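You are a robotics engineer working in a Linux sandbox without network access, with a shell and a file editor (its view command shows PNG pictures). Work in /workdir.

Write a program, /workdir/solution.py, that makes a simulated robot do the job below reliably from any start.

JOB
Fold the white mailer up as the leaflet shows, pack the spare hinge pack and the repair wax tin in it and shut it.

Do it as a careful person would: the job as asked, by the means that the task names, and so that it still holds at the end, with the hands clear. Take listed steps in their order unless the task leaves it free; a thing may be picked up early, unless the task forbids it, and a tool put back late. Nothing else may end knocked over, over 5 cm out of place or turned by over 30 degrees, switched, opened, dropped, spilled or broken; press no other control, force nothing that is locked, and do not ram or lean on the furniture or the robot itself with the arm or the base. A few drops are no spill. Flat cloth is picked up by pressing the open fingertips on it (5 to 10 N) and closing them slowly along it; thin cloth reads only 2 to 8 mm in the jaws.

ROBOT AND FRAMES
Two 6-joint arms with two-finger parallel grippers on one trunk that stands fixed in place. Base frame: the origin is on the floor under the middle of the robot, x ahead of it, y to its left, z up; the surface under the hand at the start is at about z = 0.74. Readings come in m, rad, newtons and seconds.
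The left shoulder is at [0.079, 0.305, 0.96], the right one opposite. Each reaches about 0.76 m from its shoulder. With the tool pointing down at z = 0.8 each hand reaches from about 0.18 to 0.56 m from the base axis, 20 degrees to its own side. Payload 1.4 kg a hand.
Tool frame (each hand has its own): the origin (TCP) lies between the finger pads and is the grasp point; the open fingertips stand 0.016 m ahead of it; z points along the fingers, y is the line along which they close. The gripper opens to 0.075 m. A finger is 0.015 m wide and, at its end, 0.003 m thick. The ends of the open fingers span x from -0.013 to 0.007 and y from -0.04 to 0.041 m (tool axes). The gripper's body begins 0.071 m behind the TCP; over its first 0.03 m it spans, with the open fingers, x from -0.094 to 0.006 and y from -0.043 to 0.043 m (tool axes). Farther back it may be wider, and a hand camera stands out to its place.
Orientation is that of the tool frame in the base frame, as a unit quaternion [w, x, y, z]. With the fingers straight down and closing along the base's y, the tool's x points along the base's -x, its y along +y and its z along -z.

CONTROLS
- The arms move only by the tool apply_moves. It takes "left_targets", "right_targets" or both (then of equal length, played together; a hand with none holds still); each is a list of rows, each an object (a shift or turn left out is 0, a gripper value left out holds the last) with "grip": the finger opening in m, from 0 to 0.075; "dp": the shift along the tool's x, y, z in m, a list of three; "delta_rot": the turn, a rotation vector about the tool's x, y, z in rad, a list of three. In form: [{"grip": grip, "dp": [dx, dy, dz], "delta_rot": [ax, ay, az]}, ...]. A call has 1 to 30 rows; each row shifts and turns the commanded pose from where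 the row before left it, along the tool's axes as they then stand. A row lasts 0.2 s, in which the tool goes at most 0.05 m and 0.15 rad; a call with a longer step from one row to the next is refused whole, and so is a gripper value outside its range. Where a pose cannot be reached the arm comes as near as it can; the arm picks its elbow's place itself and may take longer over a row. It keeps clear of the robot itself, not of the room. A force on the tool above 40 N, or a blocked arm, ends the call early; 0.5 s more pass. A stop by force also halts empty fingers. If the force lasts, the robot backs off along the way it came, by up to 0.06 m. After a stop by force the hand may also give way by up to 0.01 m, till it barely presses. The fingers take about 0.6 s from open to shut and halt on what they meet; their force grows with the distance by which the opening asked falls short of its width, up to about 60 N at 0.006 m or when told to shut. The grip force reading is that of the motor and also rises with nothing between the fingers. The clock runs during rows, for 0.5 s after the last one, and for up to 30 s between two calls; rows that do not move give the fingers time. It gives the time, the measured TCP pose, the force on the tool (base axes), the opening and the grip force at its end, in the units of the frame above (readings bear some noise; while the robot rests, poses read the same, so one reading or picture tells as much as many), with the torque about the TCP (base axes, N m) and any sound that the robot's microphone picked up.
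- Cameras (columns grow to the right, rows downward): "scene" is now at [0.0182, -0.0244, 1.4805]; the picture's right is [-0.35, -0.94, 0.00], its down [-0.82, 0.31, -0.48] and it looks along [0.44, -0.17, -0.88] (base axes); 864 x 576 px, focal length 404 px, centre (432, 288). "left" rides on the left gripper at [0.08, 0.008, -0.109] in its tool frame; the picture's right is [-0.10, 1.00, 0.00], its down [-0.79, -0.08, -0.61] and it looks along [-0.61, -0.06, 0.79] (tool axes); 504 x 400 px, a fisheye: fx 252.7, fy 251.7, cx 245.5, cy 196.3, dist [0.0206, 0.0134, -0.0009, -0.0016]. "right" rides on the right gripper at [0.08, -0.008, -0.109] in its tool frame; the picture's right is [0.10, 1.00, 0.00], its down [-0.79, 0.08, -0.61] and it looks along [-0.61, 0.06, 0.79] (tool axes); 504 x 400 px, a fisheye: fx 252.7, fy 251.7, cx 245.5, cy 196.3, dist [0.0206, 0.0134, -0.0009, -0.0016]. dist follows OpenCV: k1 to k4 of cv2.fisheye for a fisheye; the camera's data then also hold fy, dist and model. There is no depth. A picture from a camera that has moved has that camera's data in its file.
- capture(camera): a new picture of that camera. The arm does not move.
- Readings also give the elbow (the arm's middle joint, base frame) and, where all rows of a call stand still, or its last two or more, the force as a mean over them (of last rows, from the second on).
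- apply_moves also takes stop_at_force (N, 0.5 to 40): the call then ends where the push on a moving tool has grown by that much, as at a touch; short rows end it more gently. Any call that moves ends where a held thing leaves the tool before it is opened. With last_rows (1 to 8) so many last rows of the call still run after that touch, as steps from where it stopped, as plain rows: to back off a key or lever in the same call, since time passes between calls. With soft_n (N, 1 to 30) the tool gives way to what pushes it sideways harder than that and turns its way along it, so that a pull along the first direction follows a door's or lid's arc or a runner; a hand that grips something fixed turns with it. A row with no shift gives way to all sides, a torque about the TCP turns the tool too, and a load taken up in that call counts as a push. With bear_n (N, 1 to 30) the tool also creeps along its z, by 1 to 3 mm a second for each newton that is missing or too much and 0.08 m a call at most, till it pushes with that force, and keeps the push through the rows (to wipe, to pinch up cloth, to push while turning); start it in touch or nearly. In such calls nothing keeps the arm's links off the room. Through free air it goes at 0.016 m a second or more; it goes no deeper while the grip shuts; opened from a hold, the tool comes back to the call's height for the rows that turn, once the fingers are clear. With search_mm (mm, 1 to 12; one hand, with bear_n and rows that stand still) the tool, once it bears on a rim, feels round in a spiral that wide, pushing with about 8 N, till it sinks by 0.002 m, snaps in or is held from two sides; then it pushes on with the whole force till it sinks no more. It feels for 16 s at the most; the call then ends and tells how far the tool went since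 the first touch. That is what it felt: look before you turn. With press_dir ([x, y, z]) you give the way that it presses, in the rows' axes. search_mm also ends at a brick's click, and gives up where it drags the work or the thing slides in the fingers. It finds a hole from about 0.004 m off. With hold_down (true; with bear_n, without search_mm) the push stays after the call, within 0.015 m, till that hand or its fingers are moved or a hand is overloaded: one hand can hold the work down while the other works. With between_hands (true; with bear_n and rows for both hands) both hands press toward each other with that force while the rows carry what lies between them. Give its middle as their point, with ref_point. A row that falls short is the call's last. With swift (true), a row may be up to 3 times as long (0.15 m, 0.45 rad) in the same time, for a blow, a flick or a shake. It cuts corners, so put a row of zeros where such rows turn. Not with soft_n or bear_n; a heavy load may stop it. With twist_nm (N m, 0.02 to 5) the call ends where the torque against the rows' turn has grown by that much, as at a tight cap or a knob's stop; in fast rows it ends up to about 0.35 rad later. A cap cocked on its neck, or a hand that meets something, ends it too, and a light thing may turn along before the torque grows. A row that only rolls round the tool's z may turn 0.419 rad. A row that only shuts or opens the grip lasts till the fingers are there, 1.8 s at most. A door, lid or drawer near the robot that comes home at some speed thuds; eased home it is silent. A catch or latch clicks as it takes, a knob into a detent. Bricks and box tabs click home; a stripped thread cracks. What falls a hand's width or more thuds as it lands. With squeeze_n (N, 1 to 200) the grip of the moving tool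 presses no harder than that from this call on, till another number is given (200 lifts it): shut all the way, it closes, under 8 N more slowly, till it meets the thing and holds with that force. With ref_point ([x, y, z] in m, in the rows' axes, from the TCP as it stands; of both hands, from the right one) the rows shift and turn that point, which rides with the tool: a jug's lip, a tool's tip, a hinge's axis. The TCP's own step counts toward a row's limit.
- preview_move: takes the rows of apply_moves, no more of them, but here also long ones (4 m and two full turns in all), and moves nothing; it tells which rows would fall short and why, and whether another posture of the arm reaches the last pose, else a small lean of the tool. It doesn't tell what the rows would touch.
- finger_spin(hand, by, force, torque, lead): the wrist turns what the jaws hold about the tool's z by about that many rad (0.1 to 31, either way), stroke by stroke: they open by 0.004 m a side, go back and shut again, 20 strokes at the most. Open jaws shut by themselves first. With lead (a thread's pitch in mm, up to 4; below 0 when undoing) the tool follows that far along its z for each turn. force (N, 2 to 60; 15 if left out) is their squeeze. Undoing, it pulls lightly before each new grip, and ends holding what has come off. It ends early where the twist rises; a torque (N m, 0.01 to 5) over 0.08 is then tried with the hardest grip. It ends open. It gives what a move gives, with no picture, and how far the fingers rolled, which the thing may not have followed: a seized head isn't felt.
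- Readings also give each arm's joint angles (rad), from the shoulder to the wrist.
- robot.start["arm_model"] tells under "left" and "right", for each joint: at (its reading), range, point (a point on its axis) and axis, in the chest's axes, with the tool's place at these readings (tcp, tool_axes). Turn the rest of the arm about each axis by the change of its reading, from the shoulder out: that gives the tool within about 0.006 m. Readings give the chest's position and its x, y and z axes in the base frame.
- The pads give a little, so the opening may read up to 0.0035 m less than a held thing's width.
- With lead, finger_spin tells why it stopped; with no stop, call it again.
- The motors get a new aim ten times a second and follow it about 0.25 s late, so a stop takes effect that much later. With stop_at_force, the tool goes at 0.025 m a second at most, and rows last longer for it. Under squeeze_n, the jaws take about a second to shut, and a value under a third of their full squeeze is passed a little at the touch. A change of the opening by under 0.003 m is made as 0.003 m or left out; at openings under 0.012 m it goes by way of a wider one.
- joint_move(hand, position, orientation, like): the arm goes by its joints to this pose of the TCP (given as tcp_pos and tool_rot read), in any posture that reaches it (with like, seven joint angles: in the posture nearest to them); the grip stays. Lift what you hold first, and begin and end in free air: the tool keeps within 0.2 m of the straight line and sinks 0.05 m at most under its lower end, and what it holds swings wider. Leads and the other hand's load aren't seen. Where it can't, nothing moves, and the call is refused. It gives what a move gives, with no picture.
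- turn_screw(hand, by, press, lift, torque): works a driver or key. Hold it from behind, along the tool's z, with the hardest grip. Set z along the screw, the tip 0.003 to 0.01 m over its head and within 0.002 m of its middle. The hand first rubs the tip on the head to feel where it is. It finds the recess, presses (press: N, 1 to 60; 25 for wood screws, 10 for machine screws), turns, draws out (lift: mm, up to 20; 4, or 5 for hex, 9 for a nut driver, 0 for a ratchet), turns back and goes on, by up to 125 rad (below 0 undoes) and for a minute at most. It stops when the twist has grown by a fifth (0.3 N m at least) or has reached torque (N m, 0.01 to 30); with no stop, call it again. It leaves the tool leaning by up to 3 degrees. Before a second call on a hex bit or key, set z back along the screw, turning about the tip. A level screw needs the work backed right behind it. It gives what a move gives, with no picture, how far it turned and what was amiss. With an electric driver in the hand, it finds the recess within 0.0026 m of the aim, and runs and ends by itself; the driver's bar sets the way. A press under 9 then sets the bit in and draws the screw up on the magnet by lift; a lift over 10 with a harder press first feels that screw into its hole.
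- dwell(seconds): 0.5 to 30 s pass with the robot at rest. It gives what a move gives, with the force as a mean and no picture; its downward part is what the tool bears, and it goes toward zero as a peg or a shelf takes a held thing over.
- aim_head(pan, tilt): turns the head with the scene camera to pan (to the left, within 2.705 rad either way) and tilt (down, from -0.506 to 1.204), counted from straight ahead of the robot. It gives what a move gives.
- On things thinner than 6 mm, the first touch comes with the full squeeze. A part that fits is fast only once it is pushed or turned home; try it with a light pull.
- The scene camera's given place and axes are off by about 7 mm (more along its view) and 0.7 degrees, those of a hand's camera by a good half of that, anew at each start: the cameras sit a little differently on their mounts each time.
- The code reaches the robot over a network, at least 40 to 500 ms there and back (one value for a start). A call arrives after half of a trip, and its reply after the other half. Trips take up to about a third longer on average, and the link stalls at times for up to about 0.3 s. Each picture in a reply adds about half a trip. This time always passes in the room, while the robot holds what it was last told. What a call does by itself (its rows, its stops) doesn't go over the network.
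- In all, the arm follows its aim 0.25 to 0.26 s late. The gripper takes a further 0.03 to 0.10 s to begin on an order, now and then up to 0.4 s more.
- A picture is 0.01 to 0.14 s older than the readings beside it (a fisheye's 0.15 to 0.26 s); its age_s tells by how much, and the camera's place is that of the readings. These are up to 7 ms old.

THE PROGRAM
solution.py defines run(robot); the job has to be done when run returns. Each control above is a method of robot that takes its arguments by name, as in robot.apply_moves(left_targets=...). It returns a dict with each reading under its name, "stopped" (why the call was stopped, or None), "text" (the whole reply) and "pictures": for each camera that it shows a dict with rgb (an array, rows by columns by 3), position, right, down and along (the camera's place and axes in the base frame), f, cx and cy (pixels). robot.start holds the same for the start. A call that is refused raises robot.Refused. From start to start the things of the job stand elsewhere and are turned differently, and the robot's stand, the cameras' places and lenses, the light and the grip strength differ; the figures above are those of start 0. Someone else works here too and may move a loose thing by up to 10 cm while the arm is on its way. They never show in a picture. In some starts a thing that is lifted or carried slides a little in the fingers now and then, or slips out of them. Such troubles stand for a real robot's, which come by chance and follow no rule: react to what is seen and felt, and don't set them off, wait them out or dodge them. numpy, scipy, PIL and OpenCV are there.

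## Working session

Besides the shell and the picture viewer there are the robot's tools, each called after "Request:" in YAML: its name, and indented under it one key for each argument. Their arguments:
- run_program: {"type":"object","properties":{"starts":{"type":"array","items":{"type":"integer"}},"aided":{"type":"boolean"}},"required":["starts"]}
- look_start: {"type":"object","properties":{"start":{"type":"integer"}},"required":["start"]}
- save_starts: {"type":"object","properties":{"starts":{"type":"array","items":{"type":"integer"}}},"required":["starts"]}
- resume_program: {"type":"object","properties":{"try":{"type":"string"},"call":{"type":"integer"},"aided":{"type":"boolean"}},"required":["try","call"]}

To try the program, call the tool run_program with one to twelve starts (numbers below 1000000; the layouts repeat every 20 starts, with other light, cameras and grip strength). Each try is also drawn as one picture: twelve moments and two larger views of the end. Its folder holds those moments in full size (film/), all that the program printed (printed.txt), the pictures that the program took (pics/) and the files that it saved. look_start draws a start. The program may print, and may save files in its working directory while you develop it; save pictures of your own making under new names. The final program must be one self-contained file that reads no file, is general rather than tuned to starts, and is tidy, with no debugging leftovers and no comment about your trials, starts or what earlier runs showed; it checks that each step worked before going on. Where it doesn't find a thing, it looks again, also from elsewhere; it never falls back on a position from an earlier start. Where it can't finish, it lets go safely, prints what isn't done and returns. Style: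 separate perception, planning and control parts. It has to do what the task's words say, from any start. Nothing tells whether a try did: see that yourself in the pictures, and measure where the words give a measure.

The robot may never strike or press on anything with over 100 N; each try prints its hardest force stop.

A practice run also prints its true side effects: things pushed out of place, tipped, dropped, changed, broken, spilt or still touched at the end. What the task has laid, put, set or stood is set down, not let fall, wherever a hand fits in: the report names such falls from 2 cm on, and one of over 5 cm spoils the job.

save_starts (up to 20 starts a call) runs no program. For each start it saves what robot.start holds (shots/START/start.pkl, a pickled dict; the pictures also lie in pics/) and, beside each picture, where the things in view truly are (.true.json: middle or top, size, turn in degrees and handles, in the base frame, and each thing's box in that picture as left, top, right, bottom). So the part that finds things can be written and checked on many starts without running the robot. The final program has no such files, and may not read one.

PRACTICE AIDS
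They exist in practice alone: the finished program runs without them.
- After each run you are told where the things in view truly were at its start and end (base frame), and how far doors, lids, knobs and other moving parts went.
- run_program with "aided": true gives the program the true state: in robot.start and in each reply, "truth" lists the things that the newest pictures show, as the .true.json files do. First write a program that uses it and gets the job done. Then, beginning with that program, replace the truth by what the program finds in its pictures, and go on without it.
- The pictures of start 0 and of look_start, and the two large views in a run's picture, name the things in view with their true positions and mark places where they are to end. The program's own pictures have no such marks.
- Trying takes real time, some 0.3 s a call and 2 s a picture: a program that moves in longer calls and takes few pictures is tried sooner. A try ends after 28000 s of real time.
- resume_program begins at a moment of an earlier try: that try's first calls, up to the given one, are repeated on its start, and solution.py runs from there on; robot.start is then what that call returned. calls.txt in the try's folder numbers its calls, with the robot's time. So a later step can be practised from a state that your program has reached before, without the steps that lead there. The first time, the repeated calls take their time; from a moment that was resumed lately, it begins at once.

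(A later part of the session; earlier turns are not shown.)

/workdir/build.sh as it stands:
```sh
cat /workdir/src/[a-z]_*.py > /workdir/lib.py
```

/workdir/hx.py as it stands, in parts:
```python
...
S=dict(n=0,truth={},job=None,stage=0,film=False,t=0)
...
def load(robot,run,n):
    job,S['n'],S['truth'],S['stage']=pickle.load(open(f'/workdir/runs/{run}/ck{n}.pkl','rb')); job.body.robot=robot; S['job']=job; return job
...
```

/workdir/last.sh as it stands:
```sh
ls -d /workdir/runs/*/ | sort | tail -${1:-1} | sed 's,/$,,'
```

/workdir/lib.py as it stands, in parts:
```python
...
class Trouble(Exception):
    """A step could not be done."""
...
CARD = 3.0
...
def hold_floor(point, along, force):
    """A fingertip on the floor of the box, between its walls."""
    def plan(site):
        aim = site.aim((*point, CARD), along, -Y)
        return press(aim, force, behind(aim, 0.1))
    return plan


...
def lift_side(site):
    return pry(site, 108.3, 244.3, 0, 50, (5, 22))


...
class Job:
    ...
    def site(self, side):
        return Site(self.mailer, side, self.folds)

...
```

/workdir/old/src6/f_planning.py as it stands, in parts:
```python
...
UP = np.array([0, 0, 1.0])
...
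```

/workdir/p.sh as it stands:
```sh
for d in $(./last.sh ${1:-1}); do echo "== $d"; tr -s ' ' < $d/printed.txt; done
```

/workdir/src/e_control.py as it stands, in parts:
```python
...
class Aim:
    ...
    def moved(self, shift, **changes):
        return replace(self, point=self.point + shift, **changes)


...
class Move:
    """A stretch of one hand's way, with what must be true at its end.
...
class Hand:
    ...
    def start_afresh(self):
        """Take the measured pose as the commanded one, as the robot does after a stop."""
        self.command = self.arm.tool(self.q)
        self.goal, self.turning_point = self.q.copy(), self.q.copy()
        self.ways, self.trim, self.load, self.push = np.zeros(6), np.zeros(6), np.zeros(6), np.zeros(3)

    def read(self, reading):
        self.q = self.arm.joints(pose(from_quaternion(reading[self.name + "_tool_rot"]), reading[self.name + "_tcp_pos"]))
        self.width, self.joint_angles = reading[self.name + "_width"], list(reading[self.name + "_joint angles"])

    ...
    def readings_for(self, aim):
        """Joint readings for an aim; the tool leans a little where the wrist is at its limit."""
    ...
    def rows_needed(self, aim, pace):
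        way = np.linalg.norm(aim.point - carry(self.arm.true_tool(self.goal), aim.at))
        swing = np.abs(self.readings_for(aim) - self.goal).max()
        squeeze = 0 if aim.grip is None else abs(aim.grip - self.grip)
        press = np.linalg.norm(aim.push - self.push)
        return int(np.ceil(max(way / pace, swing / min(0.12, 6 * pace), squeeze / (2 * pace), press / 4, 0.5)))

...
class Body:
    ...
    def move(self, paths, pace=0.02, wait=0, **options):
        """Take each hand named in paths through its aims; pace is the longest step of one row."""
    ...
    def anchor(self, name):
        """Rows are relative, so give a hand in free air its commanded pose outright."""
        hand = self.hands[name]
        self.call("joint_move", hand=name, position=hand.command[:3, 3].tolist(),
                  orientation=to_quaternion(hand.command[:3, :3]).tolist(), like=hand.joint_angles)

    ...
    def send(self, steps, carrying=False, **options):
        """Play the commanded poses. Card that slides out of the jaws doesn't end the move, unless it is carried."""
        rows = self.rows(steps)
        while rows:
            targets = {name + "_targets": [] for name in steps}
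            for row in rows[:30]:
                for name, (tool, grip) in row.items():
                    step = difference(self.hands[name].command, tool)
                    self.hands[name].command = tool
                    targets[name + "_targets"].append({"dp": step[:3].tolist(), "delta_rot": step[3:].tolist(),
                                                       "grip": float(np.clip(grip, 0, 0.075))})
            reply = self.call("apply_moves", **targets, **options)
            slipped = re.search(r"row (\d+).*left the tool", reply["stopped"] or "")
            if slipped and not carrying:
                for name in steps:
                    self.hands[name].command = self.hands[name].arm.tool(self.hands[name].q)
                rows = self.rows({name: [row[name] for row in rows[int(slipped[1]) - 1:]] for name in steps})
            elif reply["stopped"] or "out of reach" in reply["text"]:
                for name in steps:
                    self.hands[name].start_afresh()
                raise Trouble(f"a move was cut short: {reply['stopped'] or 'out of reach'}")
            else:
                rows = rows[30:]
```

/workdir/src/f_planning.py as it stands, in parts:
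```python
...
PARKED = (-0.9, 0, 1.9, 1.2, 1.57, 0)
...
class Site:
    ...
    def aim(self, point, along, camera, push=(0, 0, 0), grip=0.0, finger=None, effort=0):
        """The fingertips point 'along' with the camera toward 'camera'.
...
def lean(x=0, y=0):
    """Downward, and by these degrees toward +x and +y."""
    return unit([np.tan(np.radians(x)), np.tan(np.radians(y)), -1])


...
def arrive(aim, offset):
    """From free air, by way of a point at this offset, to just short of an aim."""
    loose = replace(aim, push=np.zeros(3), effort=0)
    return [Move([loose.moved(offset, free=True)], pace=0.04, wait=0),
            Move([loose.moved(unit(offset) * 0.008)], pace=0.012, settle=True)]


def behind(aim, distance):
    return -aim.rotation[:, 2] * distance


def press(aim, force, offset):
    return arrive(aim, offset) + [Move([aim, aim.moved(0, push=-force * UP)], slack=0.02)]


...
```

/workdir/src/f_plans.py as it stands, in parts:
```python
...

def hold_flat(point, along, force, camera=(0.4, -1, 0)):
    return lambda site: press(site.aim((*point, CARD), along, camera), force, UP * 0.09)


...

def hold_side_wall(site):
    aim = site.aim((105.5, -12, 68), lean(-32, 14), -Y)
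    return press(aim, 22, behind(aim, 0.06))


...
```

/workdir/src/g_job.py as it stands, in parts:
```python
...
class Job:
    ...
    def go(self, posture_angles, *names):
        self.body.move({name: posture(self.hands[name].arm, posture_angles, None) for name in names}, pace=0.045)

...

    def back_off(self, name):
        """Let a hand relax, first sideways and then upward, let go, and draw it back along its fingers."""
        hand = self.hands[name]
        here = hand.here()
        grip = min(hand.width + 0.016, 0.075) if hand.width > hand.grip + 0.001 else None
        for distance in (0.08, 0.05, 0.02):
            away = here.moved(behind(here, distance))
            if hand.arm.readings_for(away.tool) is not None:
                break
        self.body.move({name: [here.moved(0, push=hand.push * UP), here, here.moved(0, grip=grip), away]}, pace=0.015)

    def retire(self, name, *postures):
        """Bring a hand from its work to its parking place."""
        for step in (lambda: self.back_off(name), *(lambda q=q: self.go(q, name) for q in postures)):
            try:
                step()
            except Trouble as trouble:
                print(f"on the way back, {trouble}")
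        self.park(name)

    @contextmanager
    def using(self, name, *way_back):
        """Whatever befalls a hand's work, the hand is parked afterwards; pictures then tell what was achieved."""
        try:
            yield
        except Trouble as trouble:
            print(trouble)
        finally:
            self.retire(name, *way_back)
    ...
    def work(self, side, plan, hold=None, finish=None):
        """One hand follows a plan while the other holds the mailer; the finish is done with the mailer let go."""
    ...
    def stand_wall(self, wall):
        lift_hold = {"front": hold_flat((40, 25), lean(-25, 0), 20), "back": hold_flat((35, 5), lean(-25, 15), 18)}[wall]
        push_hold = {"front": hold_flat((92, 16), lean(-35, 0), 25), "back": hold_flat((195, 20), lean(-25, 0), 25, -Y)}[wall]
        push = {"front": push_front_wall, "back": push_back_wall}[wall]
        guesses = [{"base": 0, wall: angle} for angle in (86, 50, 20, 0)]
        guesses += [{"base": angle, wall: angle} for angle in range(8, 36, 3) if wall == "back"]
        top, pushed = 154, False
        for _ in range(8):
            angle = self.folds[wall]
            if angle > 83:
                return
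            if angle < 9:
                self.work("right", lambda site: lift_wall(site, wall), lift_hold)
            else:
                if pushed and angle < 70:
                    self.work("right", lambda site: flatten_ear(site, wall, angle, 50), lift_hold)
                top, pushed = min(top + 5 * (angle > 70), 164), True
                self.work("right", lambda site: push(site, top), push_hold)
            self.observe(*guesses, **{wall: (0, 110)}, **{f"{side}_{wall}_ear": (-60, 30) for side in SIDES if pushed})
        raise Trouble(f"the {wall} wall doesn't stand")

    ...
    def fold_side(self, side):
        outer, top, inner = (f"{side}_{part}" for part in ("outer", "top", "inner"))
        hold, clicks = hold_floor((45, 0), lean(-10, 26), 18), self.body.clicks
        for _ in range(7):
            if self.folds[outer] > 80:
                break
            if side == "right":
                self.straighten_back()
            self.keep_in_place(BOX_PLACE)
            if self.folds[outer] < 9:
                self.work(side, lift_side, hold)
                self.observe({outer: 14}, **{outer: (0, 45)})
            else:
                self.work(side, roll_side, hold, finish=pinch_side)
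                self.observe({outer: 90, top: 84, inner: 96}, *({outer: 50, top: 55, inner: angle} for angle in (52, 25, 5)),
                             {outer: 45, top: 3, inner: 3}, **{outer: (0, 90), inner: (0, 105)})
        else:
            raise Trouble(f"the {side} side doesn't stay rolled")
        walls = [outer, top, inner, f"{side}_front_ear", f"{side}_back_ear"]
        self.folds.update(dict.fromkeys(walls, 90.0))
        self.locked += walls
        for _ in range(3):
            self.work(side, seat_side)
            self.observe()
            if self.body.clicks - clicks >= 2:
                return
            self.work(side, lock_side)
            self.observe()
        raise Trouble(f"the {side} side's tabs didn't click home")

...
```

```bash
cd /workdir; sh p.sh 3
```

```text
== /workdir/runs/068_start0
 see 376,38,-86(-6,-2,-0) m92 
162 r lift_wall front
 see 376,39,-86(-6,-1,-0) m91 F14? rfe16(18)
191 r push_front_wall
 see 376,39,-86(-7,-1,-0) m86 F86? rfe-30 lfe-31
225 l hold_front_wall
 see 351,-2,-98(-7,-2,-0) m80 F86?
238 r lift_wall back
the right hand's jaws stand at 0.0 mm
 see 351,-2,-98(-7,-2,-0) m81 B-1? rbe9?
265 r lift_wall back
 see 349,-3,-99(-7,-2,-0) m83 B23? rbe13?
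294 r push_back_wall
 see 347,-2,-100(-7,-1,0) m79 B85? T1? rbe-4 lbe-10?
323 l hold_front_wall
 see 389,2,-91(-7,-2,0) m82 F87?
337 r push_back_ear 168
 see 387,1,-91(-7,-2,0) m77 B72? rbe92?
360 r push_front_ear 168
 see 386,1,-91(-6,-1,0) m83 B72? rfe93?
382 l push_back_ear 168
 see 380,2,-90(-7,-2,-0) m76 B63? lbe97?
403 l push_front_ear 168
 see 382,1,-90(-7,-1,-0) m80 B65? lfe99(95)
425 l straighten_back_wall
 see 383,2,-90(-6,-2,-0) m82 B86?
438 r lift_side
 see 383,2,-90(-6,-2,-0) m85 ro13?
459 r roll_side
 see 319,-30,-94(-6,-2,0) m75 F84? B81? rbe92(86) ro50(52) rt51 ri63(61) lfe95(76)
488 l straighten_back_wall
 ! 494 left hand out of reach, approached as far as the arm can: row 14 (row 14: the arm would meet the robot's body; short by 0.015 m and 0.052 rad)
a move was cut short: out of reach
 ! 495 left hand out of reach, approached as far as the arm can: row 4 (row 4: the arm would meet the robot's body; short by 0.017 m and 0.017 rad)
on the way back, a move was cut short: out of reach
 see 320,-28,-92(-7,-1,-0) m75 B81? rbe93(88) lfe95(76)
499 l straighten_back_wall
the left hand's jaws stand at 0.0 mm
 see 323,-28,-94(-7,-1,-0) m73 B84? rbe93(88) lfe93(76)
509 l hold_front_wall
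 see 386,4,-90(-6,-1,0) m77 F87? lfe93(76)
524 r roll_side
 ! 538 stopped in row 5 (right hand): the force on the tool passed its limit at 42 N (the readings are from after the stop); the commanded pose is now the measured one
a move was cut short: stopped in row 5 (right hand): the force on the tool passed its limit at 42 N (the readings are from after the stop); the commanded pose is now the measured one
 see 389,3,-89(-6,-1,1) m80 ro48? rt79(40) ri25(65) lfe93(76)
547 r roll_side
 ! 560 stopped in row 5 (right hand): the force on the tool passed its limit at 45 N (the readings are from after the stop); the commanded pose is now the measured one
a move was cut short: stopped in row 5 (right hand): the force on the tool passed its limit at 45 N (the readings are from after the stop); the commanded pose is now the measured one
 see 389,3,-89(-6,-1,-0) m80 ro48? rt75(42) ri29(62) lfe93(76)
569 r roll_side
 ! 584 stopped in row 5 (right hand): the force on the tool passed its limit at 44 N (the readings are from after the stop); the commanded pose is now the measured one
a move was cut short: stopped in row 5 (right hand): the force on the tool passed its limit at 44 N (the readings are from after the stop); the commanded pose is now the measured one
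 see 391,3,-89(-6,-1,-0) m76 ro49? rt53(42) ri55(65) lfe93(76)
593 r roll_side
the right hand is held back by 29 mm
 see 392,1,-89(-6,-2,-0) m79 ro50? rt52(42) ri56(65) lfe93(76)
616 r roll_side
the right hand is held back by 29 mm
 see 393,1,-89(-6,-2,-0) m81 ro50? rt52(42) ri56(65) lfe93(76)
TROUBLE 638 the right side doesn't stay rolled
 
== /workdir/runs/068_start15
 ! 100 stopped in row 4 (left hand): the force on the tool passed its limit at 40 N (the readings are from after the stop); the commanded pose is now the measured one
a move was cut short: stopped in row 4 (left hand): the force on the tool passed its limit at 40 N (the readings are from after the stop); the commanded pose is now the measured one
 see 384,42,-88(-2,-3,-0) m85 
172 r lift_wall front
 see 384,41,-88(-2,-4,-0) m85 F14? rfe14(18)
200 r push_front_wall
 see 385,41,-88(-1,-4,0) m66 F87? rfe-33 lfe-33
234 l hold_front_wall
 see 354,-1,-99(-1,-4,-1) m73 F88?
246 r lift_wall back
 see 355,-3,-99(-3,-4,1) m69 O20? B16? L5? rbe5(16)
276 r push_back_wall
 see 349,-1,-100(-2,-4,-0) m63 O0? B79? L1? rw3 rbe-1(-3) lbe-0?
307 r push_back_wall
 see 349,-1,-100(-2,-4,-0) m62 B85? rbe-1(-4) lbe-6?
337 l hold_front_wall
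 see 389,-1,-90(-1,-4,-0) m52 F87?
349 r push_back_ear 168
 see 390,-1,-91(-1,-3,-1) m60 B75? rbe90?
371 r push_front_ear 168
 see 390,-3,-91(-1,-4,-0) m62 B75? rfe89
392 l push_back_ear 168
 see 392,-3,-91(-1,-4,0) m50 B71? lbe96?
415 l push_front_ear 168
 see 389,-4,-90(-1,-4,-0) m51 B71? lfe97?
436 l straighten_back_wall
 see 389,-1,-90(-1,-4,-1) m58 B86?
449 r lift_side
 see 391,-3,-90(-2,-4,0) m62 ro12
472 r roll_side
 see 390,-2,-89(-1,-4,0) m59 ro88 rt85(78) ri21?
501 r seat_side
 ! 505 heard: click, click
 see 390,-3,-89(-1,-5,0) m57 
510 l lift_side
 see 392,-2,-88(-1,-6,1) m55 lo2?
536 l lift_side
 see 392,-1,-88(-1,-5,1) m53 lo2?
559 l lift_side
 see 393,-1,-89(-1,-5,0) m56 lo2?
581 l lift_side
 see 393,-0,-89(-1,-5,0) m56 lo1?
604 l lift_side
 see 393,-0,-88(-2,-5,1) m57 lo3?
626 l lift_side
 see 394,0,-88(-1,-5,1) m55 lo12?
649 l roll_side
 see 391,-3,-90(-1,-5,0) m56 lo88? lt84? li18?
TROUBLE 678 the left side doesn't stay rolled
 
== /workdir/runs/068_start7
 see 376,43,-88(-9,6,-0) m85 
140 r lift_wall front
 see 375,44,-88(-9,6,-0) m84 F14? rfe12(19)
168 r push_front_wall
 see 375,44,-88(-9,6,0) m70 F87? rfe-23 lfe-27
202 l hold_front_wall
 see 352,0,-98(-8,5,0) m71 F87?
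214 r lift_wall back
 see 353,0,-99(-9,6,0) m81 O20? B16? L5? rbe7?
243 r push_back_wall
 see 347,2,-99(-9,6,0) m74 O0? F83? B82? L1? rw2 rbe-3 lw3? lbe-7?
277 r push_back_wall
 see 347,2,-99(-8,6,0) m73 B86? rbe-4 lbe-12?
307 l hold_front_wall
 see 384,-0,-90(-8,6,-0) m68 F87?
318 r push_back_ear 168
 see 385,1,-90(-8,7,0) m62 B75? rbe90?
340 r push_front_ear 168
 see 385,0,-90(-8,6,-0) m65 B75? rfe94
360 l push_back_ear 168
 see 382,1,-90(-8,6,0) m67 B71? lbe98?
383 l push_front_ear 168
 see 382,1,-90(-9,7,0) m69 B71? lfe93? lbe92?
404 l straighten_back_wall
 see 388,-0,-87(-8,7,1) m77 B87? lbe99?
414 r lift_side
 see 388,-1,-87(-8,6,1) m75 ro12
438 r roll_side
 see 387,3,-87(-8,6,-0) m75 ro88? rt84? ri18? lfe95(90)
466 r seat_side
 ! 470 heard: click, click
 see 387,2,-87(-8,5,0) m75 
475 l lift_side
 see 388,3,-87(-8,6,0) m78 lo8
496 l lift_side
 see 389,4,-87(-8,6,0) m80 lo16
517 l roll_side
 see 390,-1,-87(-8,6,1) m80 lo88? lt84(77) li9?
545 l seat_side
 ! 550 heard: click, click
 see 390,-1,-87(-8,6,1) m83 
555 pack left
 see 390,-1,-87(-8,6,1) m86 
 at [-35. 8. 13.] 3.0 0
577 pack right
 see 390,-1,-87(-8,6,1) m87 
 at [47. 8. 12.] -100.0 0
596 l push_wing 170
 see 390,-1,-87(-8,6,1) m77 lw93?
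622 r push_wing 170
 ! 643 left hand out of reach, approached as far as the arm can: row 1 (row 1: the arm would meet the robot's body; short by 0.005 m and 0.017 rad)
on the way back, a move was cut short: out of reach
 ! 645 left hand out of reach, approached as far as the arm can: row 10 (row 10: joint 4 at its end (1 is at the shoulder); short by 0.019 m and 0.087 rad)
TROUBLE 645 a move was cut short: out of reach
 
```

```bash
cd /workdir && T=runs/068_start0/trace.txt; sed -n '/^238 r lift_wall/,/^265/p;/^459 r roll/,/^488/p;/^524 r roll/,/^547/p' $T | cut -c1-100; echo; T=runs/068_start15/trace.txt; grep -B7 -m1 "! 100" $T | cut -c1-100;  sed -n '/^449 r lift/,/^472/p;/^510 l lift/,/^559/p;/^626 l lift/,/^649/p' $T | grep -v 'm[01] '| cut -c1-100; echo; T=runs/068_start7/trace.txt; sed -n '/^596 l push_wing/,$p' $T | cut -c1-100
```

```text
238 r lift_wall back
      240 m0 l[36,3,94] m[1,-2,1] P[0,0,0] F[1,0,2] w0.0 
      244 m1 l[35,6,10] m[-1,2,-1] P[0,0,0] F[-1,4,-3] w0.0 
      245 m2 l[38,-1,2] m[3,-6,-1] P[0,0,-18] F[1,-2,25] w0.0 
      247 m0 r[178,87,39] m[4,-5,-1] P[0,0,0] F[2,-5,0] w70.1 
      249 m1 r[174,92,8] m[0,0,0] P[0,0,0] F[0,0,2] w70.1 
      250 m2 r[175,91,0] m[1,-1,0] P[0,0,-2] F[-2,1,7] w69.9 
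      251 m3 r[163,92,0] m[-5,0,0] P[-5,0,-2] F[6,-5,4] w70.4 
      252 m4 r[163,92,1] m[-5,0,0] P[-5,0,0] F[6,-4,1] w70.4 
      253 m5 r[119,99,57] m[-10,7,-2] P[-2,0,-1] F[4,-5,0] w70.1 
      254 m6 r[183,90,64] m[-1,-2,-2] P[0,0,0] F[-2,4,-2] w70.1 
      255 m7 r[124,107,22] m[1,0,-1] P[0,0,0] F[1,1,-3] w12.0 
      256 m8 r[124,108,22] m[1,1,-1] P[0,0,0] F[0,0,-2] w0.0 
   see 351,-2,-98(-7,-2,-0) m81 B-1? rbe9?
265 r lift_wall back
459 r roll_side
      461 m0 l[65,-48,89] m[4,-5,-2] P[0,0,0] F[0,1,2] w0.0 
      463 m1 l[47,-2,9] m[1,1,-1] P[0,0,0] F[2,-3,1] w0.0 
      464 m2 l[47,-5,2] m[1,-5,0] P[0,0,-18] F[3,-6,25] w0.0 
      466 m0 r[273,-9,81] m[2,-4,1] P[0,0,0] F[0,0,2] w0.0 
      468 m1 r[271,-4,29] m[1,1,0] P[0,0,0] F[-2,-3,2] w0.0 
      469 m2 r[236,-11,16] m[5,-6,-5] P[0,0,0] F[4,4,-2] w0.0 
      470 m3 r[110,-2,122] m[-6,3,2] P[-2,0,0] F[4,-3,0] w71.0 
      471 m4 r[55,-7,65] m[-1,-2,-4] P[-2,0,-3] F[1,2,4] w68.0 
      472 m5 r[60,-6,42] m[1,-1,-1] P[0,0,-2] F[0,0,4] w54.2 
      473 m6 r[71,-2,23] m[-2,3,5] P[0,0,0] F[0,0,5] w39.7 
      474 m7 r[95,-2,15] m[0,3,3] P[0,0,0] F[0,0,4] w30.2 
      476 m0 r[100,-1,15] m[-6,4,2] P[0,0,0] F[-4,3,0] w8.6 
      477 m1 r[103,-4,16] m[-3,1,-1] P[0,0,0] F[-1,1,-3] w8.6 
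      478 m2 r[104,-8,13] m[-2,-3,-2] P[0,0,-18] F[0,-3,20] w8.6 
      479 m3 r[103,-5,15] m[-2,0,0] P[0,0,0] F[1,-4,6] w8.6 
   see 319,-30,-94(-6,-2,0) m75 F84? B81? rbe92(86) ro50(52) rt51 ri63(61) lfe95(76)
488 l straighten_back_wall
524 r roll_side
      526 m0 l[67,-50,92] m[6,-6,0] P[0,0,0] F[1,0,2] w0.0 
      529 m1 l[47,-2,11] m[0,2,1] P[0,0,0] F[-1,-1,1] w0.0 
      530 m2 l[45,-3,3] m[0,-3,0] P[0,0,-18] F[1,-6,22] w0.0 
      532 m0 r[120,-8,129] m[1,-3,-1] P[0,0,0] F[1,-1,3] w54.6 
      533 m1 r[119,-5,118] m[0,0,0] P[0,0,0] F[-1,1,2] w54.6 
      534 m2 r[106,-8,75] m[2,-3,3] P[0,0,0] F[1,-1,4] w54.6 
      535 m3 r[67,-4,65] m[9,1,13] P[0,0,-3] F[9,-8,16] w57.6 
      536 m4 r[67,-4,65] m[9,1,13] P[0,0,-3] F[8,-7,15] w57.8 
      537 m5 r[69,-4,64] m[10,1,21] P[0,0,-2] F[4,-4,20] w56.3 
  ! 538 stopped in row 5 (right hand): the force on the tool passed its limit at 42 N (the readings 
      538 m6 r[77,3,66] m[0,0,0] P[0,0,0] F[4,-1,3] w46.2 
   see 389,3,-89(-6,-1,1) m80 ro48? rt79(40) ri25(65) lfe93(76)
547 r roll_side

      79 m3 r[-38,17,0] m[-10,-14,-3] P[-6,-6,-14] F[9,2,13] w0.0 
      84 m0 l[215,90,40] m[-4,1,0] P[0,0,0] F[-2,-7,0] w0.0 
      88 m1 l[220,90,7] m[1,1,-1] P[0,0,0] F[1,0,-2] w0.0 
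      89 m2 l[186,-88,2] m[1,6,2] P[-1,-2,-2] F[4,6,1] w0.0 
      90 m3 l[187,-85,1] m[-2,2,1] P[0,0,0] F[-1,-4,2] w0.0 
      95 m0 l[-3,51,43] m[-3,-4,0] P[0,0,0] F[4,-4,0] w0.0 
      99 m1 l[1,55,10] m[1,0,-1] P[0,0,0] F[-2,3,-1] w0.0 
  ! 100 stopped in row 4 (left hand): the force on the tool passed its limit at 40 N (the readings a
449 r lift_side
      455 m2 l[46,-1,5] m[1,-1,2] P[0,0,-18] F[2,-6,24] w0.0 
      459 m2 r[250,-2,0] m[0,-2,0] P[0,0,-2] F[1,1,6] w70.4 
      460 m3 r[241,-1,1] m[-3,-1,1] P[-5,0,-2] F[5,-4,3] w70.7 
      461 m4 r[242,-1,1] m[-3,0,1] P[-5,0,0] F[5,-3,2] w70.7 
      462 m5 r[192,-1,103] m[-4,-1,-2] P[-3,0,-1] F[2,1,-3] w70.6 
      463 m6 r[251,-1,111] m[0,-1,0] P[0,0,0] F[0,3,0] w70.4 
   see 391,-3,-90(-2,-4,0) m62 ro12
472 r roll_side
510 l lift_side
      517 m2 r[44,-8,1] m[-1,-8,-2] P[0,0,-18] F[2,-4,24] w0.0 
      523 m2 l[250,0,2] m[-1,0,2] P[0,0,-2] F[0,-1,8] w69.9 
      524 m3 l[242,1,2] m[-2,1,2] P[-5,0,-2] F[6,-3,6] w70.4 
      525 m4 l[242,1,2] m[-2,1,1] P[-5,0,0] F[5,-3,4] w70.4 
      526 m5 l[185,4,105] m[-11,4,0] P[-3,0,-1] F[2,0,-2] w70.0 
      527 m6 l[251,1,110] m[0,1,-2] P[0,0,0] F[-1,4,0] w70.0 
   see 392,-2,-88(-1,-6,1) m55 lo2?
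536 l lift_side
      541 m2 r[44,-6,1] m[-1,-6,-1] P[0,0,-18] F[3,-3,23] w0.0 
      546 m2 l[252,0,1] m[1,0,1] P[0,0,-2] F[-1,0,9] w69.9 
      547 m3 l[244,0,2] m[0,0,2] P[-5,0,-2] F[5,-3,5] w70.2 
      548 m4 l[242,1,2] m[-3,1,2] P[-5,0,0] F[5,-3,4] w70.4 
      549 m5 l[183,3,105] m[-13,3,0] P[-3,0,-1] F[1,1,-2] w70.0 
      550 m6 l[250,1,111] m[-1,1,0] P[0,0,0] F[-2,4,-1] w70.0 
   see 392,-1,-88(-1,-5,1) m53 lo2?
559 l lift_side
626 l lift_side
      631 m2 r[44,-6,1] m[-1,-6,-2] P[0,0,-18] F[2,-4,23] w0.0 
      636 m2 l[251,0,1] m[0,0,1] P[0,0,-2] F[-1,0,8] w69.9 
      637 m3 l[244,0,2] m[0,0,2] P[-5,0,-2] F[4,-3,6] w70.2 
      638 m4 l[241,0,2] m[-3,0,2] P[-5,0,0] F[5,-3,3] w70.4 
      639 m5 l[191,2,103] m[-5,2,-2] P[-3,0,-1] F[3,1,-2] w70.0 
      640 m6 l[251,1,110] m[0,1,-1] P[0,0,0] F[-1,3,0] w70.0 
   see 394,0,-88(-1,-5,1) m55 lo12?
649 l roll_side

596 l push_wing 170
      598 m0 r[26,-61,90] m[4,-6,-2] P[0,0,0] F[0,0,2] w0.0 
      602 m1 r[1,-16,11] m[-1,2,1] P[0,0,0] F[0,0,1] w0.0 
      603 m2 r[7,-22,0] m[7,-7,-3] P[0,0,-20] F[3,-6,26] w0.0 
      605 m0 l[202,84,147] m[1,-2,1] P[0,0,0] F[-1,-6,0] w0.0 
      609 m1 l[141,87,126] m[0,1,-1] P[0,0,0] F[0,0,2] w0.0 
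      610 m2 l[90,29,125] m[3,4,-3] P[-2,1,0] F[3,5,-2] w54.2 
      611 m3 l[66,46,125] m[6,2,-3] P[0,0,0] F[4,-6,1] w26.7 
      612 m4 l[59,59,125] m[5,0,-2] P[0,0,0] F[3,-6,1] w11.5 
      613 m5 l[146,12,146] m[0,2,-2] P[0,0,0] F[-1,5,-2] w70.0 
   see 390,-1,-87(-8,6,1) m77 lw93?
622 r push_wing 170
      624 m0 l[26,-57,92] m[4,-2,0] P[0,0,0] F[1,0,1] w0.0 
      628 m1 l[3,-19,9] m[1,-1,0] P[0,0,0] F[-4,3,-2] w0.0 
      629 m2 l[5,-26,-3] m[5,-11,-5] P[0,0,-20] F[2,-3,24] w0.0 
      631 m0 r[202,88,146] m[1,0,0] P[0,0,0] F[-2,-8,1] w0.0 
      634 m1 r[141,88,125] m[0,0,-1] P[0,0,0] F[0,-1,1] w0.0 
      635 m2 r[87,26,126] m[0,-1,-3] P[-2,1,0] F[3,5,-2] w54.5 
      636 m3 r[63,44,126] m[3,-2,-2] P[0,0,0] F[3,-5,1] w27.0 
      637 m4 r[57,61,125] m[3,0,-2] P[0,0,0] F[2,-6,0] w12.0 
      638 m5 r[147,12,147] m[1,1,-2] P[0,0,0] F[1,5,-2] w69.8 
  ! 643 left hand out of reach, approached as far as the arm can: row 1 (row 1: the arm would meet t
  ! 645 left hand out of reach, approached as far as the arm can: row 10 (row 10: joint 4 at its end
TROUBLE 645 a move was cut short: out of reach
```

```bash
cd /workdir && python - <<'E'
def rep(a,b,c=None):
    global s
    if c is None:
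        assert a in s,a; s=s.replace(a,b)
    else: s=s.replace(s[s.index(a):s.index(b)],c)
p='src/g_job.py'; s=open(p).read()
rep("    def back_off(self, name):","    @contextmanager",'''    def back_off(self, name):
        """Let a hand relax and let go, and draw it back along its fingers or, failing that, upward."""
        hand = self.hands[name]
        for upward in (False, True):
            here = hand.here()
            ways = [here.moved(UP * distance if upward else behind(here, distance)) for distance in (0.09, 0.05, 0.02)]
            try:
                if hand.width > hand.grip + 0.001:
                    opened = here.moved(0, grip=min(hand.width + 0.02, 0.075))
                    self.body.move({name: [here, opened]}, pace=0.015, wait=3)
                away = next((aim for aim in ways if hand.arm.readings_for(aim.tool) is not None), here)
                return self.body.move({name: [here, away]}, pace=0.015)
            except Trouble as trouble:
                print(f"on the way back, {trouble}")

    def retire(self, name, *postures):
        """Bring a hand from its work to its parking place."""
        self.back_off(name)
        for posture_angles in (*postures, PARKED, PARKED):
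            try:
                self.go(posture_angles, name)
                if posture_angles == PARKED:
                    return self.body.anchor(name)
            except Trouble as trouble:
                print(f"on the way back, {trouble}")
        raise Trouble(f"the {name} hand can't be parked")

''')
rep('''        for _ in range(7):
            if self.folds[outer] > 80:
                break
            if side''','''        for _ in range(8):
            if side''')
rep('''inner: (0, 105)})
        else:''','''inner: (0, 105)})
            if self.folds[outer] > 80:
                break
        else:''')
open(p,'w').write(s)
p='src/e_control.py'; s=open(p).read()
rep('''                for name in steps:
                    self.hands[name].start_afresh()
''','''                for name in steps:
                    self.hands[name].start_afresh()
                    if not reply["stopped"]:
                        self.anchor(name)
''')
rep("return int(np.ceil(max(way / pace, swing","return int(np.ceil(max((way + 0.002 * press) / pace, swing")
open(p,'w').write(s)
p='src/f_planning.py'; s=open(p).read()
rep("    return arrive(aim, offset) + [Move([aim, aim.moved(0, push=-force * UP)], slack=0.02)]","    return arrive(aim, offset) + [Move([aim.moved(0, push=-3 * UP)], pace=0.004), Move([aim.moved(0, push=-force * UP)], slack=0.02)]")
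open(p,'w').write(s)
E
sh build.sh; cat > solution.py <<'E'
import sys; sys.path.insert(0,'/workdir')
from hx import *
def fine(moves,k): return moves[:k]+[replace(moves[k],aims=[a]) for a in moves[k].aims]+moves[k+1:]
@guard
def run(robot):
    job=load(robot,'068_start15',510); S['film']=True
    job.work('left',lambda s:fine(lift_side(s),5),hold_floor((45, 0), lean(-10, 26),18))
E
```

```text
(no output)
```

Request:
resume_program:
  try: "068_start15"
  call: 510
  aided: true

```text
start 15: the program ran to its end; ended at 1176 s after 48 calls; force stops 1, the hardest at 40 N; side effects: none; picture: runs/069_start15/film.png
truly, at the start (base frame, m): white mailer middle [0.412, -0.143, 0.741], turned -120.0 degrees; spare hinge pack middle [0.57, 0.234, 0.75], turned -9.0 degrees; white mailer inside top [0.415, -0.145, 0.743], turned -120.0 degrees; repair wax tin middle [0.539, -0.463, 0.749], turned 162.0 degrees; white mailer right inner wall middle [0.306, -0.326, 0.741], turned to 0.0 degrees (shut 90.0, open 0.0); white mailer right wall top middle [0.324, -0.296, 0.741], turned to 0.0 degrees (shut 90.0, open 0.0); white mailer right outer wall middle [0.342, -0.265, 0.741], turned to 0.0 degrees (shut 90.0, open 0.0); white mailer right back ear middle [0.429, -0.308, 0.741], turned to 0.0 degrees (shut 90.0, open 0.0); white mailer right front ear middle [0.26, -0.211, 0.741], turned to -0.0 degrees (shut 90.0, open 0.0); white mailer right lid wing middle [0.523, -0.347, 0.741], turned to 0.0 degrees (shut 90.0, open 0.0)
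truly, at the end (base frame, m): white mailer middle [0.392, 0.003, 0.741], turned -89.0 degrees; spare hinge pack middle [0.409, 0.433, 0.75], turned 5.0 degrees; white mailer inside top [0.396, 0.003, 0.743], turned -89.0 degrees; repair wax tin middle [0.399, -0.42, 0.749], turned 161.0 degrees; white mailer left inner wall middle [0.388, 0.215, 0.742], turned to -0.8 degrees (shut 90.0, open 0.0); white mailer left wall top middle [0.388, 0.18, 0.742], turned to -0.7 degrees (shut 90.0, open 0.0); white mailer right front ear middle [0.357, -0.103, 0.774], turned to 89.6 degrees (shut 90.0, open 0.0); white mailer right wall top middle [0.395, -0.102, 0.807], turned to 90.1 degrees (shut 90.0, open 0.0); white mailer right lid wing middle [0.465, -0.117, 0.873], turned to 0.7 degrees (shut 90.0, open 0.0)
truly, parts that move: white mailer right inner wall turns from 90 (shut) to 0 (open) degrees: 0 at the start, -0.3 to 106.8 on the way, 89.3 at the end; white mailer right wall top turns from 90 (shut) to 0 (open) degrees: 0 at the start, -0.5 to 99.1 on the way, 90.1 at the end; white mailer right outer wall turns from 90 (shut) to 0 (open) degrees: 0 at the start, -7.5 to 90.4 on the way, 89.6 at the end; white mailer right back ear turns from 90 (shut) to 0 (open) degrees: 0 at the start, -28.3 to 171.8 on the way, 89.6 at the end; white mailer right front ear turns from 90 (shut) to 0 (open) degrees: -0 at the start, -66.2 to 170.5 on the way, 89.6 at the end; white mailer right lid wing turns from 90 (shut) to 0 (open) degrees: 0 at the start, 0 to 10.9 on the way, 0.7 at the end; white mailer front wall turns from 90 (shut) to 0 (open) degrees: 0 at the start, 0 to 158 on the way, 88 at the end; white mailer back wall turns from 90 (shut) to 0 (open) degrees: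 -0 at the start, -0 to 148.6 on the way, 87.9 at the end
```

```bash
cd /workdir; cat $(./last.sh 1)/trace.txt | cut -c1-140
```

```text
510 l fine lift_side
      512 m0 r[65,-49,90] m[4,-5,-1] P[0,0,0] F[0,1,2] w0.0 lfe92 lbe89 @391,2,741,-89
      515 m1 r[46,-2,10] m[0,1,0] P[0,0,0] F[2,-4,3] w0.0 lfe92 lbe89 @391,2,741,-89
      517 m2 r[47,-2,6] m[2,-2,3] P[0,0,-3] F[3,-6,10] w0.0 lfe92 lbe89 @392,3,741,-89
      519 m3 r[46,-7,1] m[1,-7,-2] P[0,0,-18] F[1,-3,21] w0.0 lfe92 lbe89 @392,3,741,-89
      522 m0 l[252,-8,40] m[2,-8,0] P[0,0,0] F[0,1,1] w70.0 lfe92 lbe89 @392,3,741,-89
      525 m1 l[250,-1,8] m[0,-1,0] P[0,0,0] F[-1,-1,2] w70.0 lfe92 lbe89 @392,3,741,-89
      527 m2 l[250,-1,1] m[0,-1,1] P[0,0,-2] F[0,0,8] w69.9 lfe92 lbe89 @392,3,741,-89
      529 m3 l[242,0,2] m[-2,0,2] P[-5,0,-2] F[5,-5,5] w70.4 lfe92 lbe89 @392,3,741,-89
      531 m4 l[242,0,2] m[-2,0,1] P[-5,0,0] F[5,-4,4] w70.4 lfe92 lbe89 @392,3,741,-89
      533 m5 l[242,1,7] m[-3,1,-1] P[-5,0,1] F[3,0,-3] w70.4 lfe92 lbe89 @392,3,741,-89
      535 m6 l[241,0,15] m[-2,0,0] P[-5,0,1] F[3,3,-2] w70.4 lfe92 lbe89 lo4 @392,3,741,-89
      537 m7 l[240,0,24] m[-2,0,-1] P[-5,0,0] F[5,5,-1] w70.4 lfe92 lbe89 lo5 lt4 @392,3,741,-89
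      539 m8 l[237,0,37] m[-3,0,0] P[-5,0,0] F[5,3,0] w70.4 lfe92 lbe89 lo7 lt8 li7 @392,3,741,-89
      541 m9 l[233,-1,47] m[-3,-1,-1] P[-5,0,-1] F[5,3,0] w70.4 lfe92 lbe89 lo9 lt10 li10 @392,3,741,-89
      543 m10 l[213,2,69] m[-14,2,0] P[-4,0,-1] F[1,4,-1] w70.0 lfe92 lbe89 li-1 @392,3,741,-89
      545 m11 l[198,1,88] m[-15,1,-1] P[-3,0,-1] F[-1,4,-2] w70.0 lfe92 lbe89 @392,3,741,-89
      547 m12 l[184,4,106] m[-12,4,1] P[-3,0,-1] F[1,1,-3] w70.0 lfe92 lbe89 @392,3,741,-89
      549 m13 l[251,3,111] m[0,3,0] P[0,0,0] F[-1,3,0] w70.0 li-1 @392,3,741,-89
```

```bash
cd /workdir && python - <<'E'
def rep(a,b,c=None):
    global s
    if c is None:
        assert a in s,a; s=s.replace(a,b)
    else: s=s.replace(s[s.index(a):s.index(b)],c)
p='src/f_planning.py'; s=open(p).read()
rep("def hold_flat(","def hold_side_wall",'''def hold_flat(site, point, tilts, force, camera=(0.4, -1, 0)):
    return press(site.aim((*point, CARD), lean(*tilts), camera), force, UP * 0.09)


def hold_floor(site, point, tilts, force):
    """A fingertip on the floor of the box, between its walls."""
    aim = site.aim((*point, CARD), lean(*tilts), -Y)
    return press(aim, force, behind(aim, 0.1))


def leave_floor(site, point, tilts, force):
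    aim = site.aim((*point, CARD), lean(*tilts), -Y)
    return [Move([aim, aim.moved(behind(aim, 0.1))], pace=0.015, wait=0)]


''') if "def hold_flat(" in s else None
open(p,'w').write(s)
E
grep -n "def hold_flat" src/*.py; grep -n "def hold_floor" -A6 src/f_plans.py; cat mock.py mc.py
```

```text
src/f_plans.py:4:def hold_flat(point, along, force, camera=(0.4, -1, 0)):
8:def hold_floor(point, along, force):
9-    """A fingertip on the floor of the box, between its walls."""
10-    def plan(site):
11-        aim = site.aim((*point, CARD), along, -Y)
12-        return press(aim, force, behind(aim, 0.1))
13-    return plan
14-
"""offline dry run of the stages: prints clearances of every move"""
import sys, traceback, lib, body
from lib import *
ABB={n:(''.join(w[0] for w in n.split('_')) if '_' in n else n[0].upper()) for n in PANELS}; ABB['base']='O'
def poly_dist(P,corners):
    c=np.array(corners,float); d=np.roll(c,-1,0)-c
    t=np.clip(((P[:,None,:2]-c)*d).sum(-1)/(d*d).sum(-1),0,1)
    e=np.where(within(c,P),0,np.linalg.norm(P[:,None,:2]-c-t[...,None]*d,axis=-1).min(1))
    return np.hypot(e,np.maximum(np.abs(P[:,2]-1.5)-1.5,0))
def pgaps(mailer,Sp,ang,lim=12):
    P=carry(inverse(mailer),Sp[:,:3])*1000; o={}
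    for n,M in panel_poses(ang).items():
        d=poly_dist(carry(inverse(M),P),PANELS[n].corners)-Sp[:,3]*1000
        if d.min()<lim: o[ABB[n]]=(int(round(d.min())),int(d.argmin()))
    return o
REC={h:[] for h in SIDES}; IGN=set(); LIM=[10]; J=[None]; ROWS=[0]
_lead=Hand.lead
def lead(self,q):
    REC[self.name].append((self.arm.true_tool(q),self.grip,q)); return _lead(self,q)
TAG=['']
def send(self,steps,**k):
    job=J[0]; n=max(map(len,REC.values())); worst={}; ROWS[0]+=n
    def note(k,v,what=''):
        if k not in worst or v<worst[k][0]: worst[k]=(v,what)
    for i in range(n):
        Sp={h:body.spheres(h,*(REC[h][min(i,len(REC[h])-1)][:2] if REC[h] else (hand.tool(),hand.grip))) for h,hand in self.hands.items()}
        note('hands',body.gap(*Sp.values())*1000-5)
        for h in steps:
            q=REC[h][min(i,len(REC[h])-1)][2]; m=np.minimum(q-JOINT_LOW,JOINT_HIGH-q); note(h[0]+'q',m.min()*100+5,f'q{m.argmin()+1}')
            note(h[0]+'plate',body.plate_gap(Sp[h])*1000-15); note(h[0]+'floor',body.floor_gap(Sp[h][Sp[h][:,3]>.0075])*1000+5)
            for p,(d,j) in pgaps(job.mailer,Sp[h],job.folds,LIM[0]).items():
                if p not in IGN and (d<-3 or body.NAMES[j] not in('f4','f14','f26')) and not(p=='O' and d>-5): note(h[0]+':'+p,d,body.NAMES[j]+f'@{i}/{n}')
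    off={'hands':5,'rplate':15,'lplate':15,'rfloor':-5,'lfloor':-5,'rq':-5,'lq':-5}
    f=traceback.extract_stack(); where=[x.name for x in f if x.name in('go','back_off','play','pack')]
    out=' '.join(f'{k}={v+off.get(k,0):.0f}{w and "("+w+")"}' for k,(v,w) in worst.items() if v<LIM[0])
    if out: print('   ',where[-1] if where[-1]!='play' else TAG[0],'|',out)
    for h in steps: REC[h].clear(); self.hands[h].q=self.hands[h].goal.copy(); self.hands[h].width=self.hands[h].grip
_play=Body.play
def play(self,name,moves):
    for i,m in enumerate(moves):
        TAG[0]=f'm{i}'; _play(self,name,[replace(m,jaws=(-1,1))])
def mock(place=BOX_PLACE,**folds):
    Hand.lead=lead; Body.send=send; Body.settle=Body.anchor=lambda *a,**k:None; Body.play=play; Hand.take_up_load=lambda *a:None
    class R:
        start={f'{h}_{k}':v for h,s in SIDES.items() for k,v in (('tool_rot',[0,0,1,0]),('tcp_pos',[.3,-.3*s,.95]),('width',0),('joint angles',[]))}
    job=Job(R); J[0]=job; job.mailer=place; job.folds.update(folds)
    for hand in job.hands.values(): hand.q=np.array(PARKED); hand.start_afresh()
    return job
def sides(*names): return {f'{s}_{p}':90 for s in names for p in('outer','top','inner','front_ear','back_ear')}
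def trial(title,side,plan,hold,ignore,place=BOX_PLACE,after={},**folds):
    if len(sys.argv)>1 and not any(title.startswith(a) for a in sys.argv[1:]): return
    job=mock(place,**folds); IGN.clear(); IGN.update(ignore.split()); print(title); ROWS[0]=0
    ret=job.retire
    def retire(*a): job.folds.update(after); IGN.clear(); ret(*a)
    job.retire=retire
    job.work(side,plan,hold)
"""reach margins of the plans under arm errors"""
import sys, io, contextlib, lib, body
from lib import *
W={}; J=[None]; TAG=['']
def note(k,v,big=False):
    if k not in W or (v>W[k][0] if big else v<W[k][0]): W[k]=(v,TAG[0])
def send(self,steps,**k):
    for h,st in steps.items():
        for tool,grip in st[::-2]: note(h[0]+'plate',body.plate_gap(body.spheres(h,tool,grip))*1000)
        self.hands[h].q=self.hands[h].goal.copy(); self.hands[h].width=self.hands[h].grip
_rf=Hand.readings_for
def readings_for(self,aim):
    try: q=_rf(self,aim)
    except Trouble:
        W.setdefault('FAIL',[]).append(self.name[0]+TAG[0]+':q%d'%(1+np.minimum((q:=self.arm.joints(aim.tool)-self.arm.errors[:6])-JOINT_LOW,JOINT_HIGH-q).argmin())); raise
    note(self.name[0]+'lean',np.degrees(np.linalg.norm(turn_vector(self.arm.true_tool(q)[:3,:3].T@aim.rotation))),True); return q
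_play=Body.play
def play(self,name,moves):
    for i,m in enumerate(moves):
        TAG[0]=f'm{i}'; _play(self,name,[replace(m,jaws=(-1,1),slack=9,pace=0.02)])
    TAG[0]='out'
Body.send=send; Body.settle=Body.anchor=lambda *a,**k:None; Body.play=play; Hand.take_up_load=lambda *a:None; Hand.readings_for=readings_for
class R: start={f'{h}_{k}':v for h,s in SIDES.items() for k,v in (('tool_rot',[0,0,1,0]),('tcp_pos',[.3,-.3*s,.95]),('width',0),('joint angles',[]))}
def sample(i):
    rng=np.random.default_rng(i); job=Job(R); J[0]=job; sg=lambda: rng.choice([-1,1]); frame=np.array([0.009*(-1)**(i//2),0.007*sg(),0])
    for hand in job.hands.values():
        a=hand.arm; a.errors[:6]=[0,0,0.005,0.1*(-1)**i,0.04*sg(),0.06*sg()]; home=np.array([0.1,0.136,1.8,1.2,1.567,0.1])
        a.errors[6:9]=(a.tool(home)-a.true_tool(home))[:3,3]+frame; hand.q=np.array(PARKED); hand.start_afresh()
    return job,nudge([0.008*sg(),-0.008*(-1)**(i//2+1),0,0,0,0.05*sg()])
def sides(*names): return {f'{s}_{p}':90 for s in names for p in('outer','top','inner','front_ear','back_ear')}
def trial(title,side,plan,hold,ignore,place=BOX_PLACE,after={},**folds):
    if len(sys.argv)>1 and not any(title.startswith(a) for a in sys.argv[1:]): return
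    W.clear()
    for i in range(12):
        job,off=sample(i); job.mailer=place@off; job.folds.update(folds); TAG[0]='in'
        with contextlib.redirect_stdout(io.StringIO()): job.work(side,plan,hold)
    print(f'{title:12}',' '.join(f'{k}={v[0]:.0f}({v[1]})' for k,v in W.items() if k!='FAIL' and (v[0]<25 if 'plate' in k else v[0]>1)),*W.get('FAIL',[]))
```

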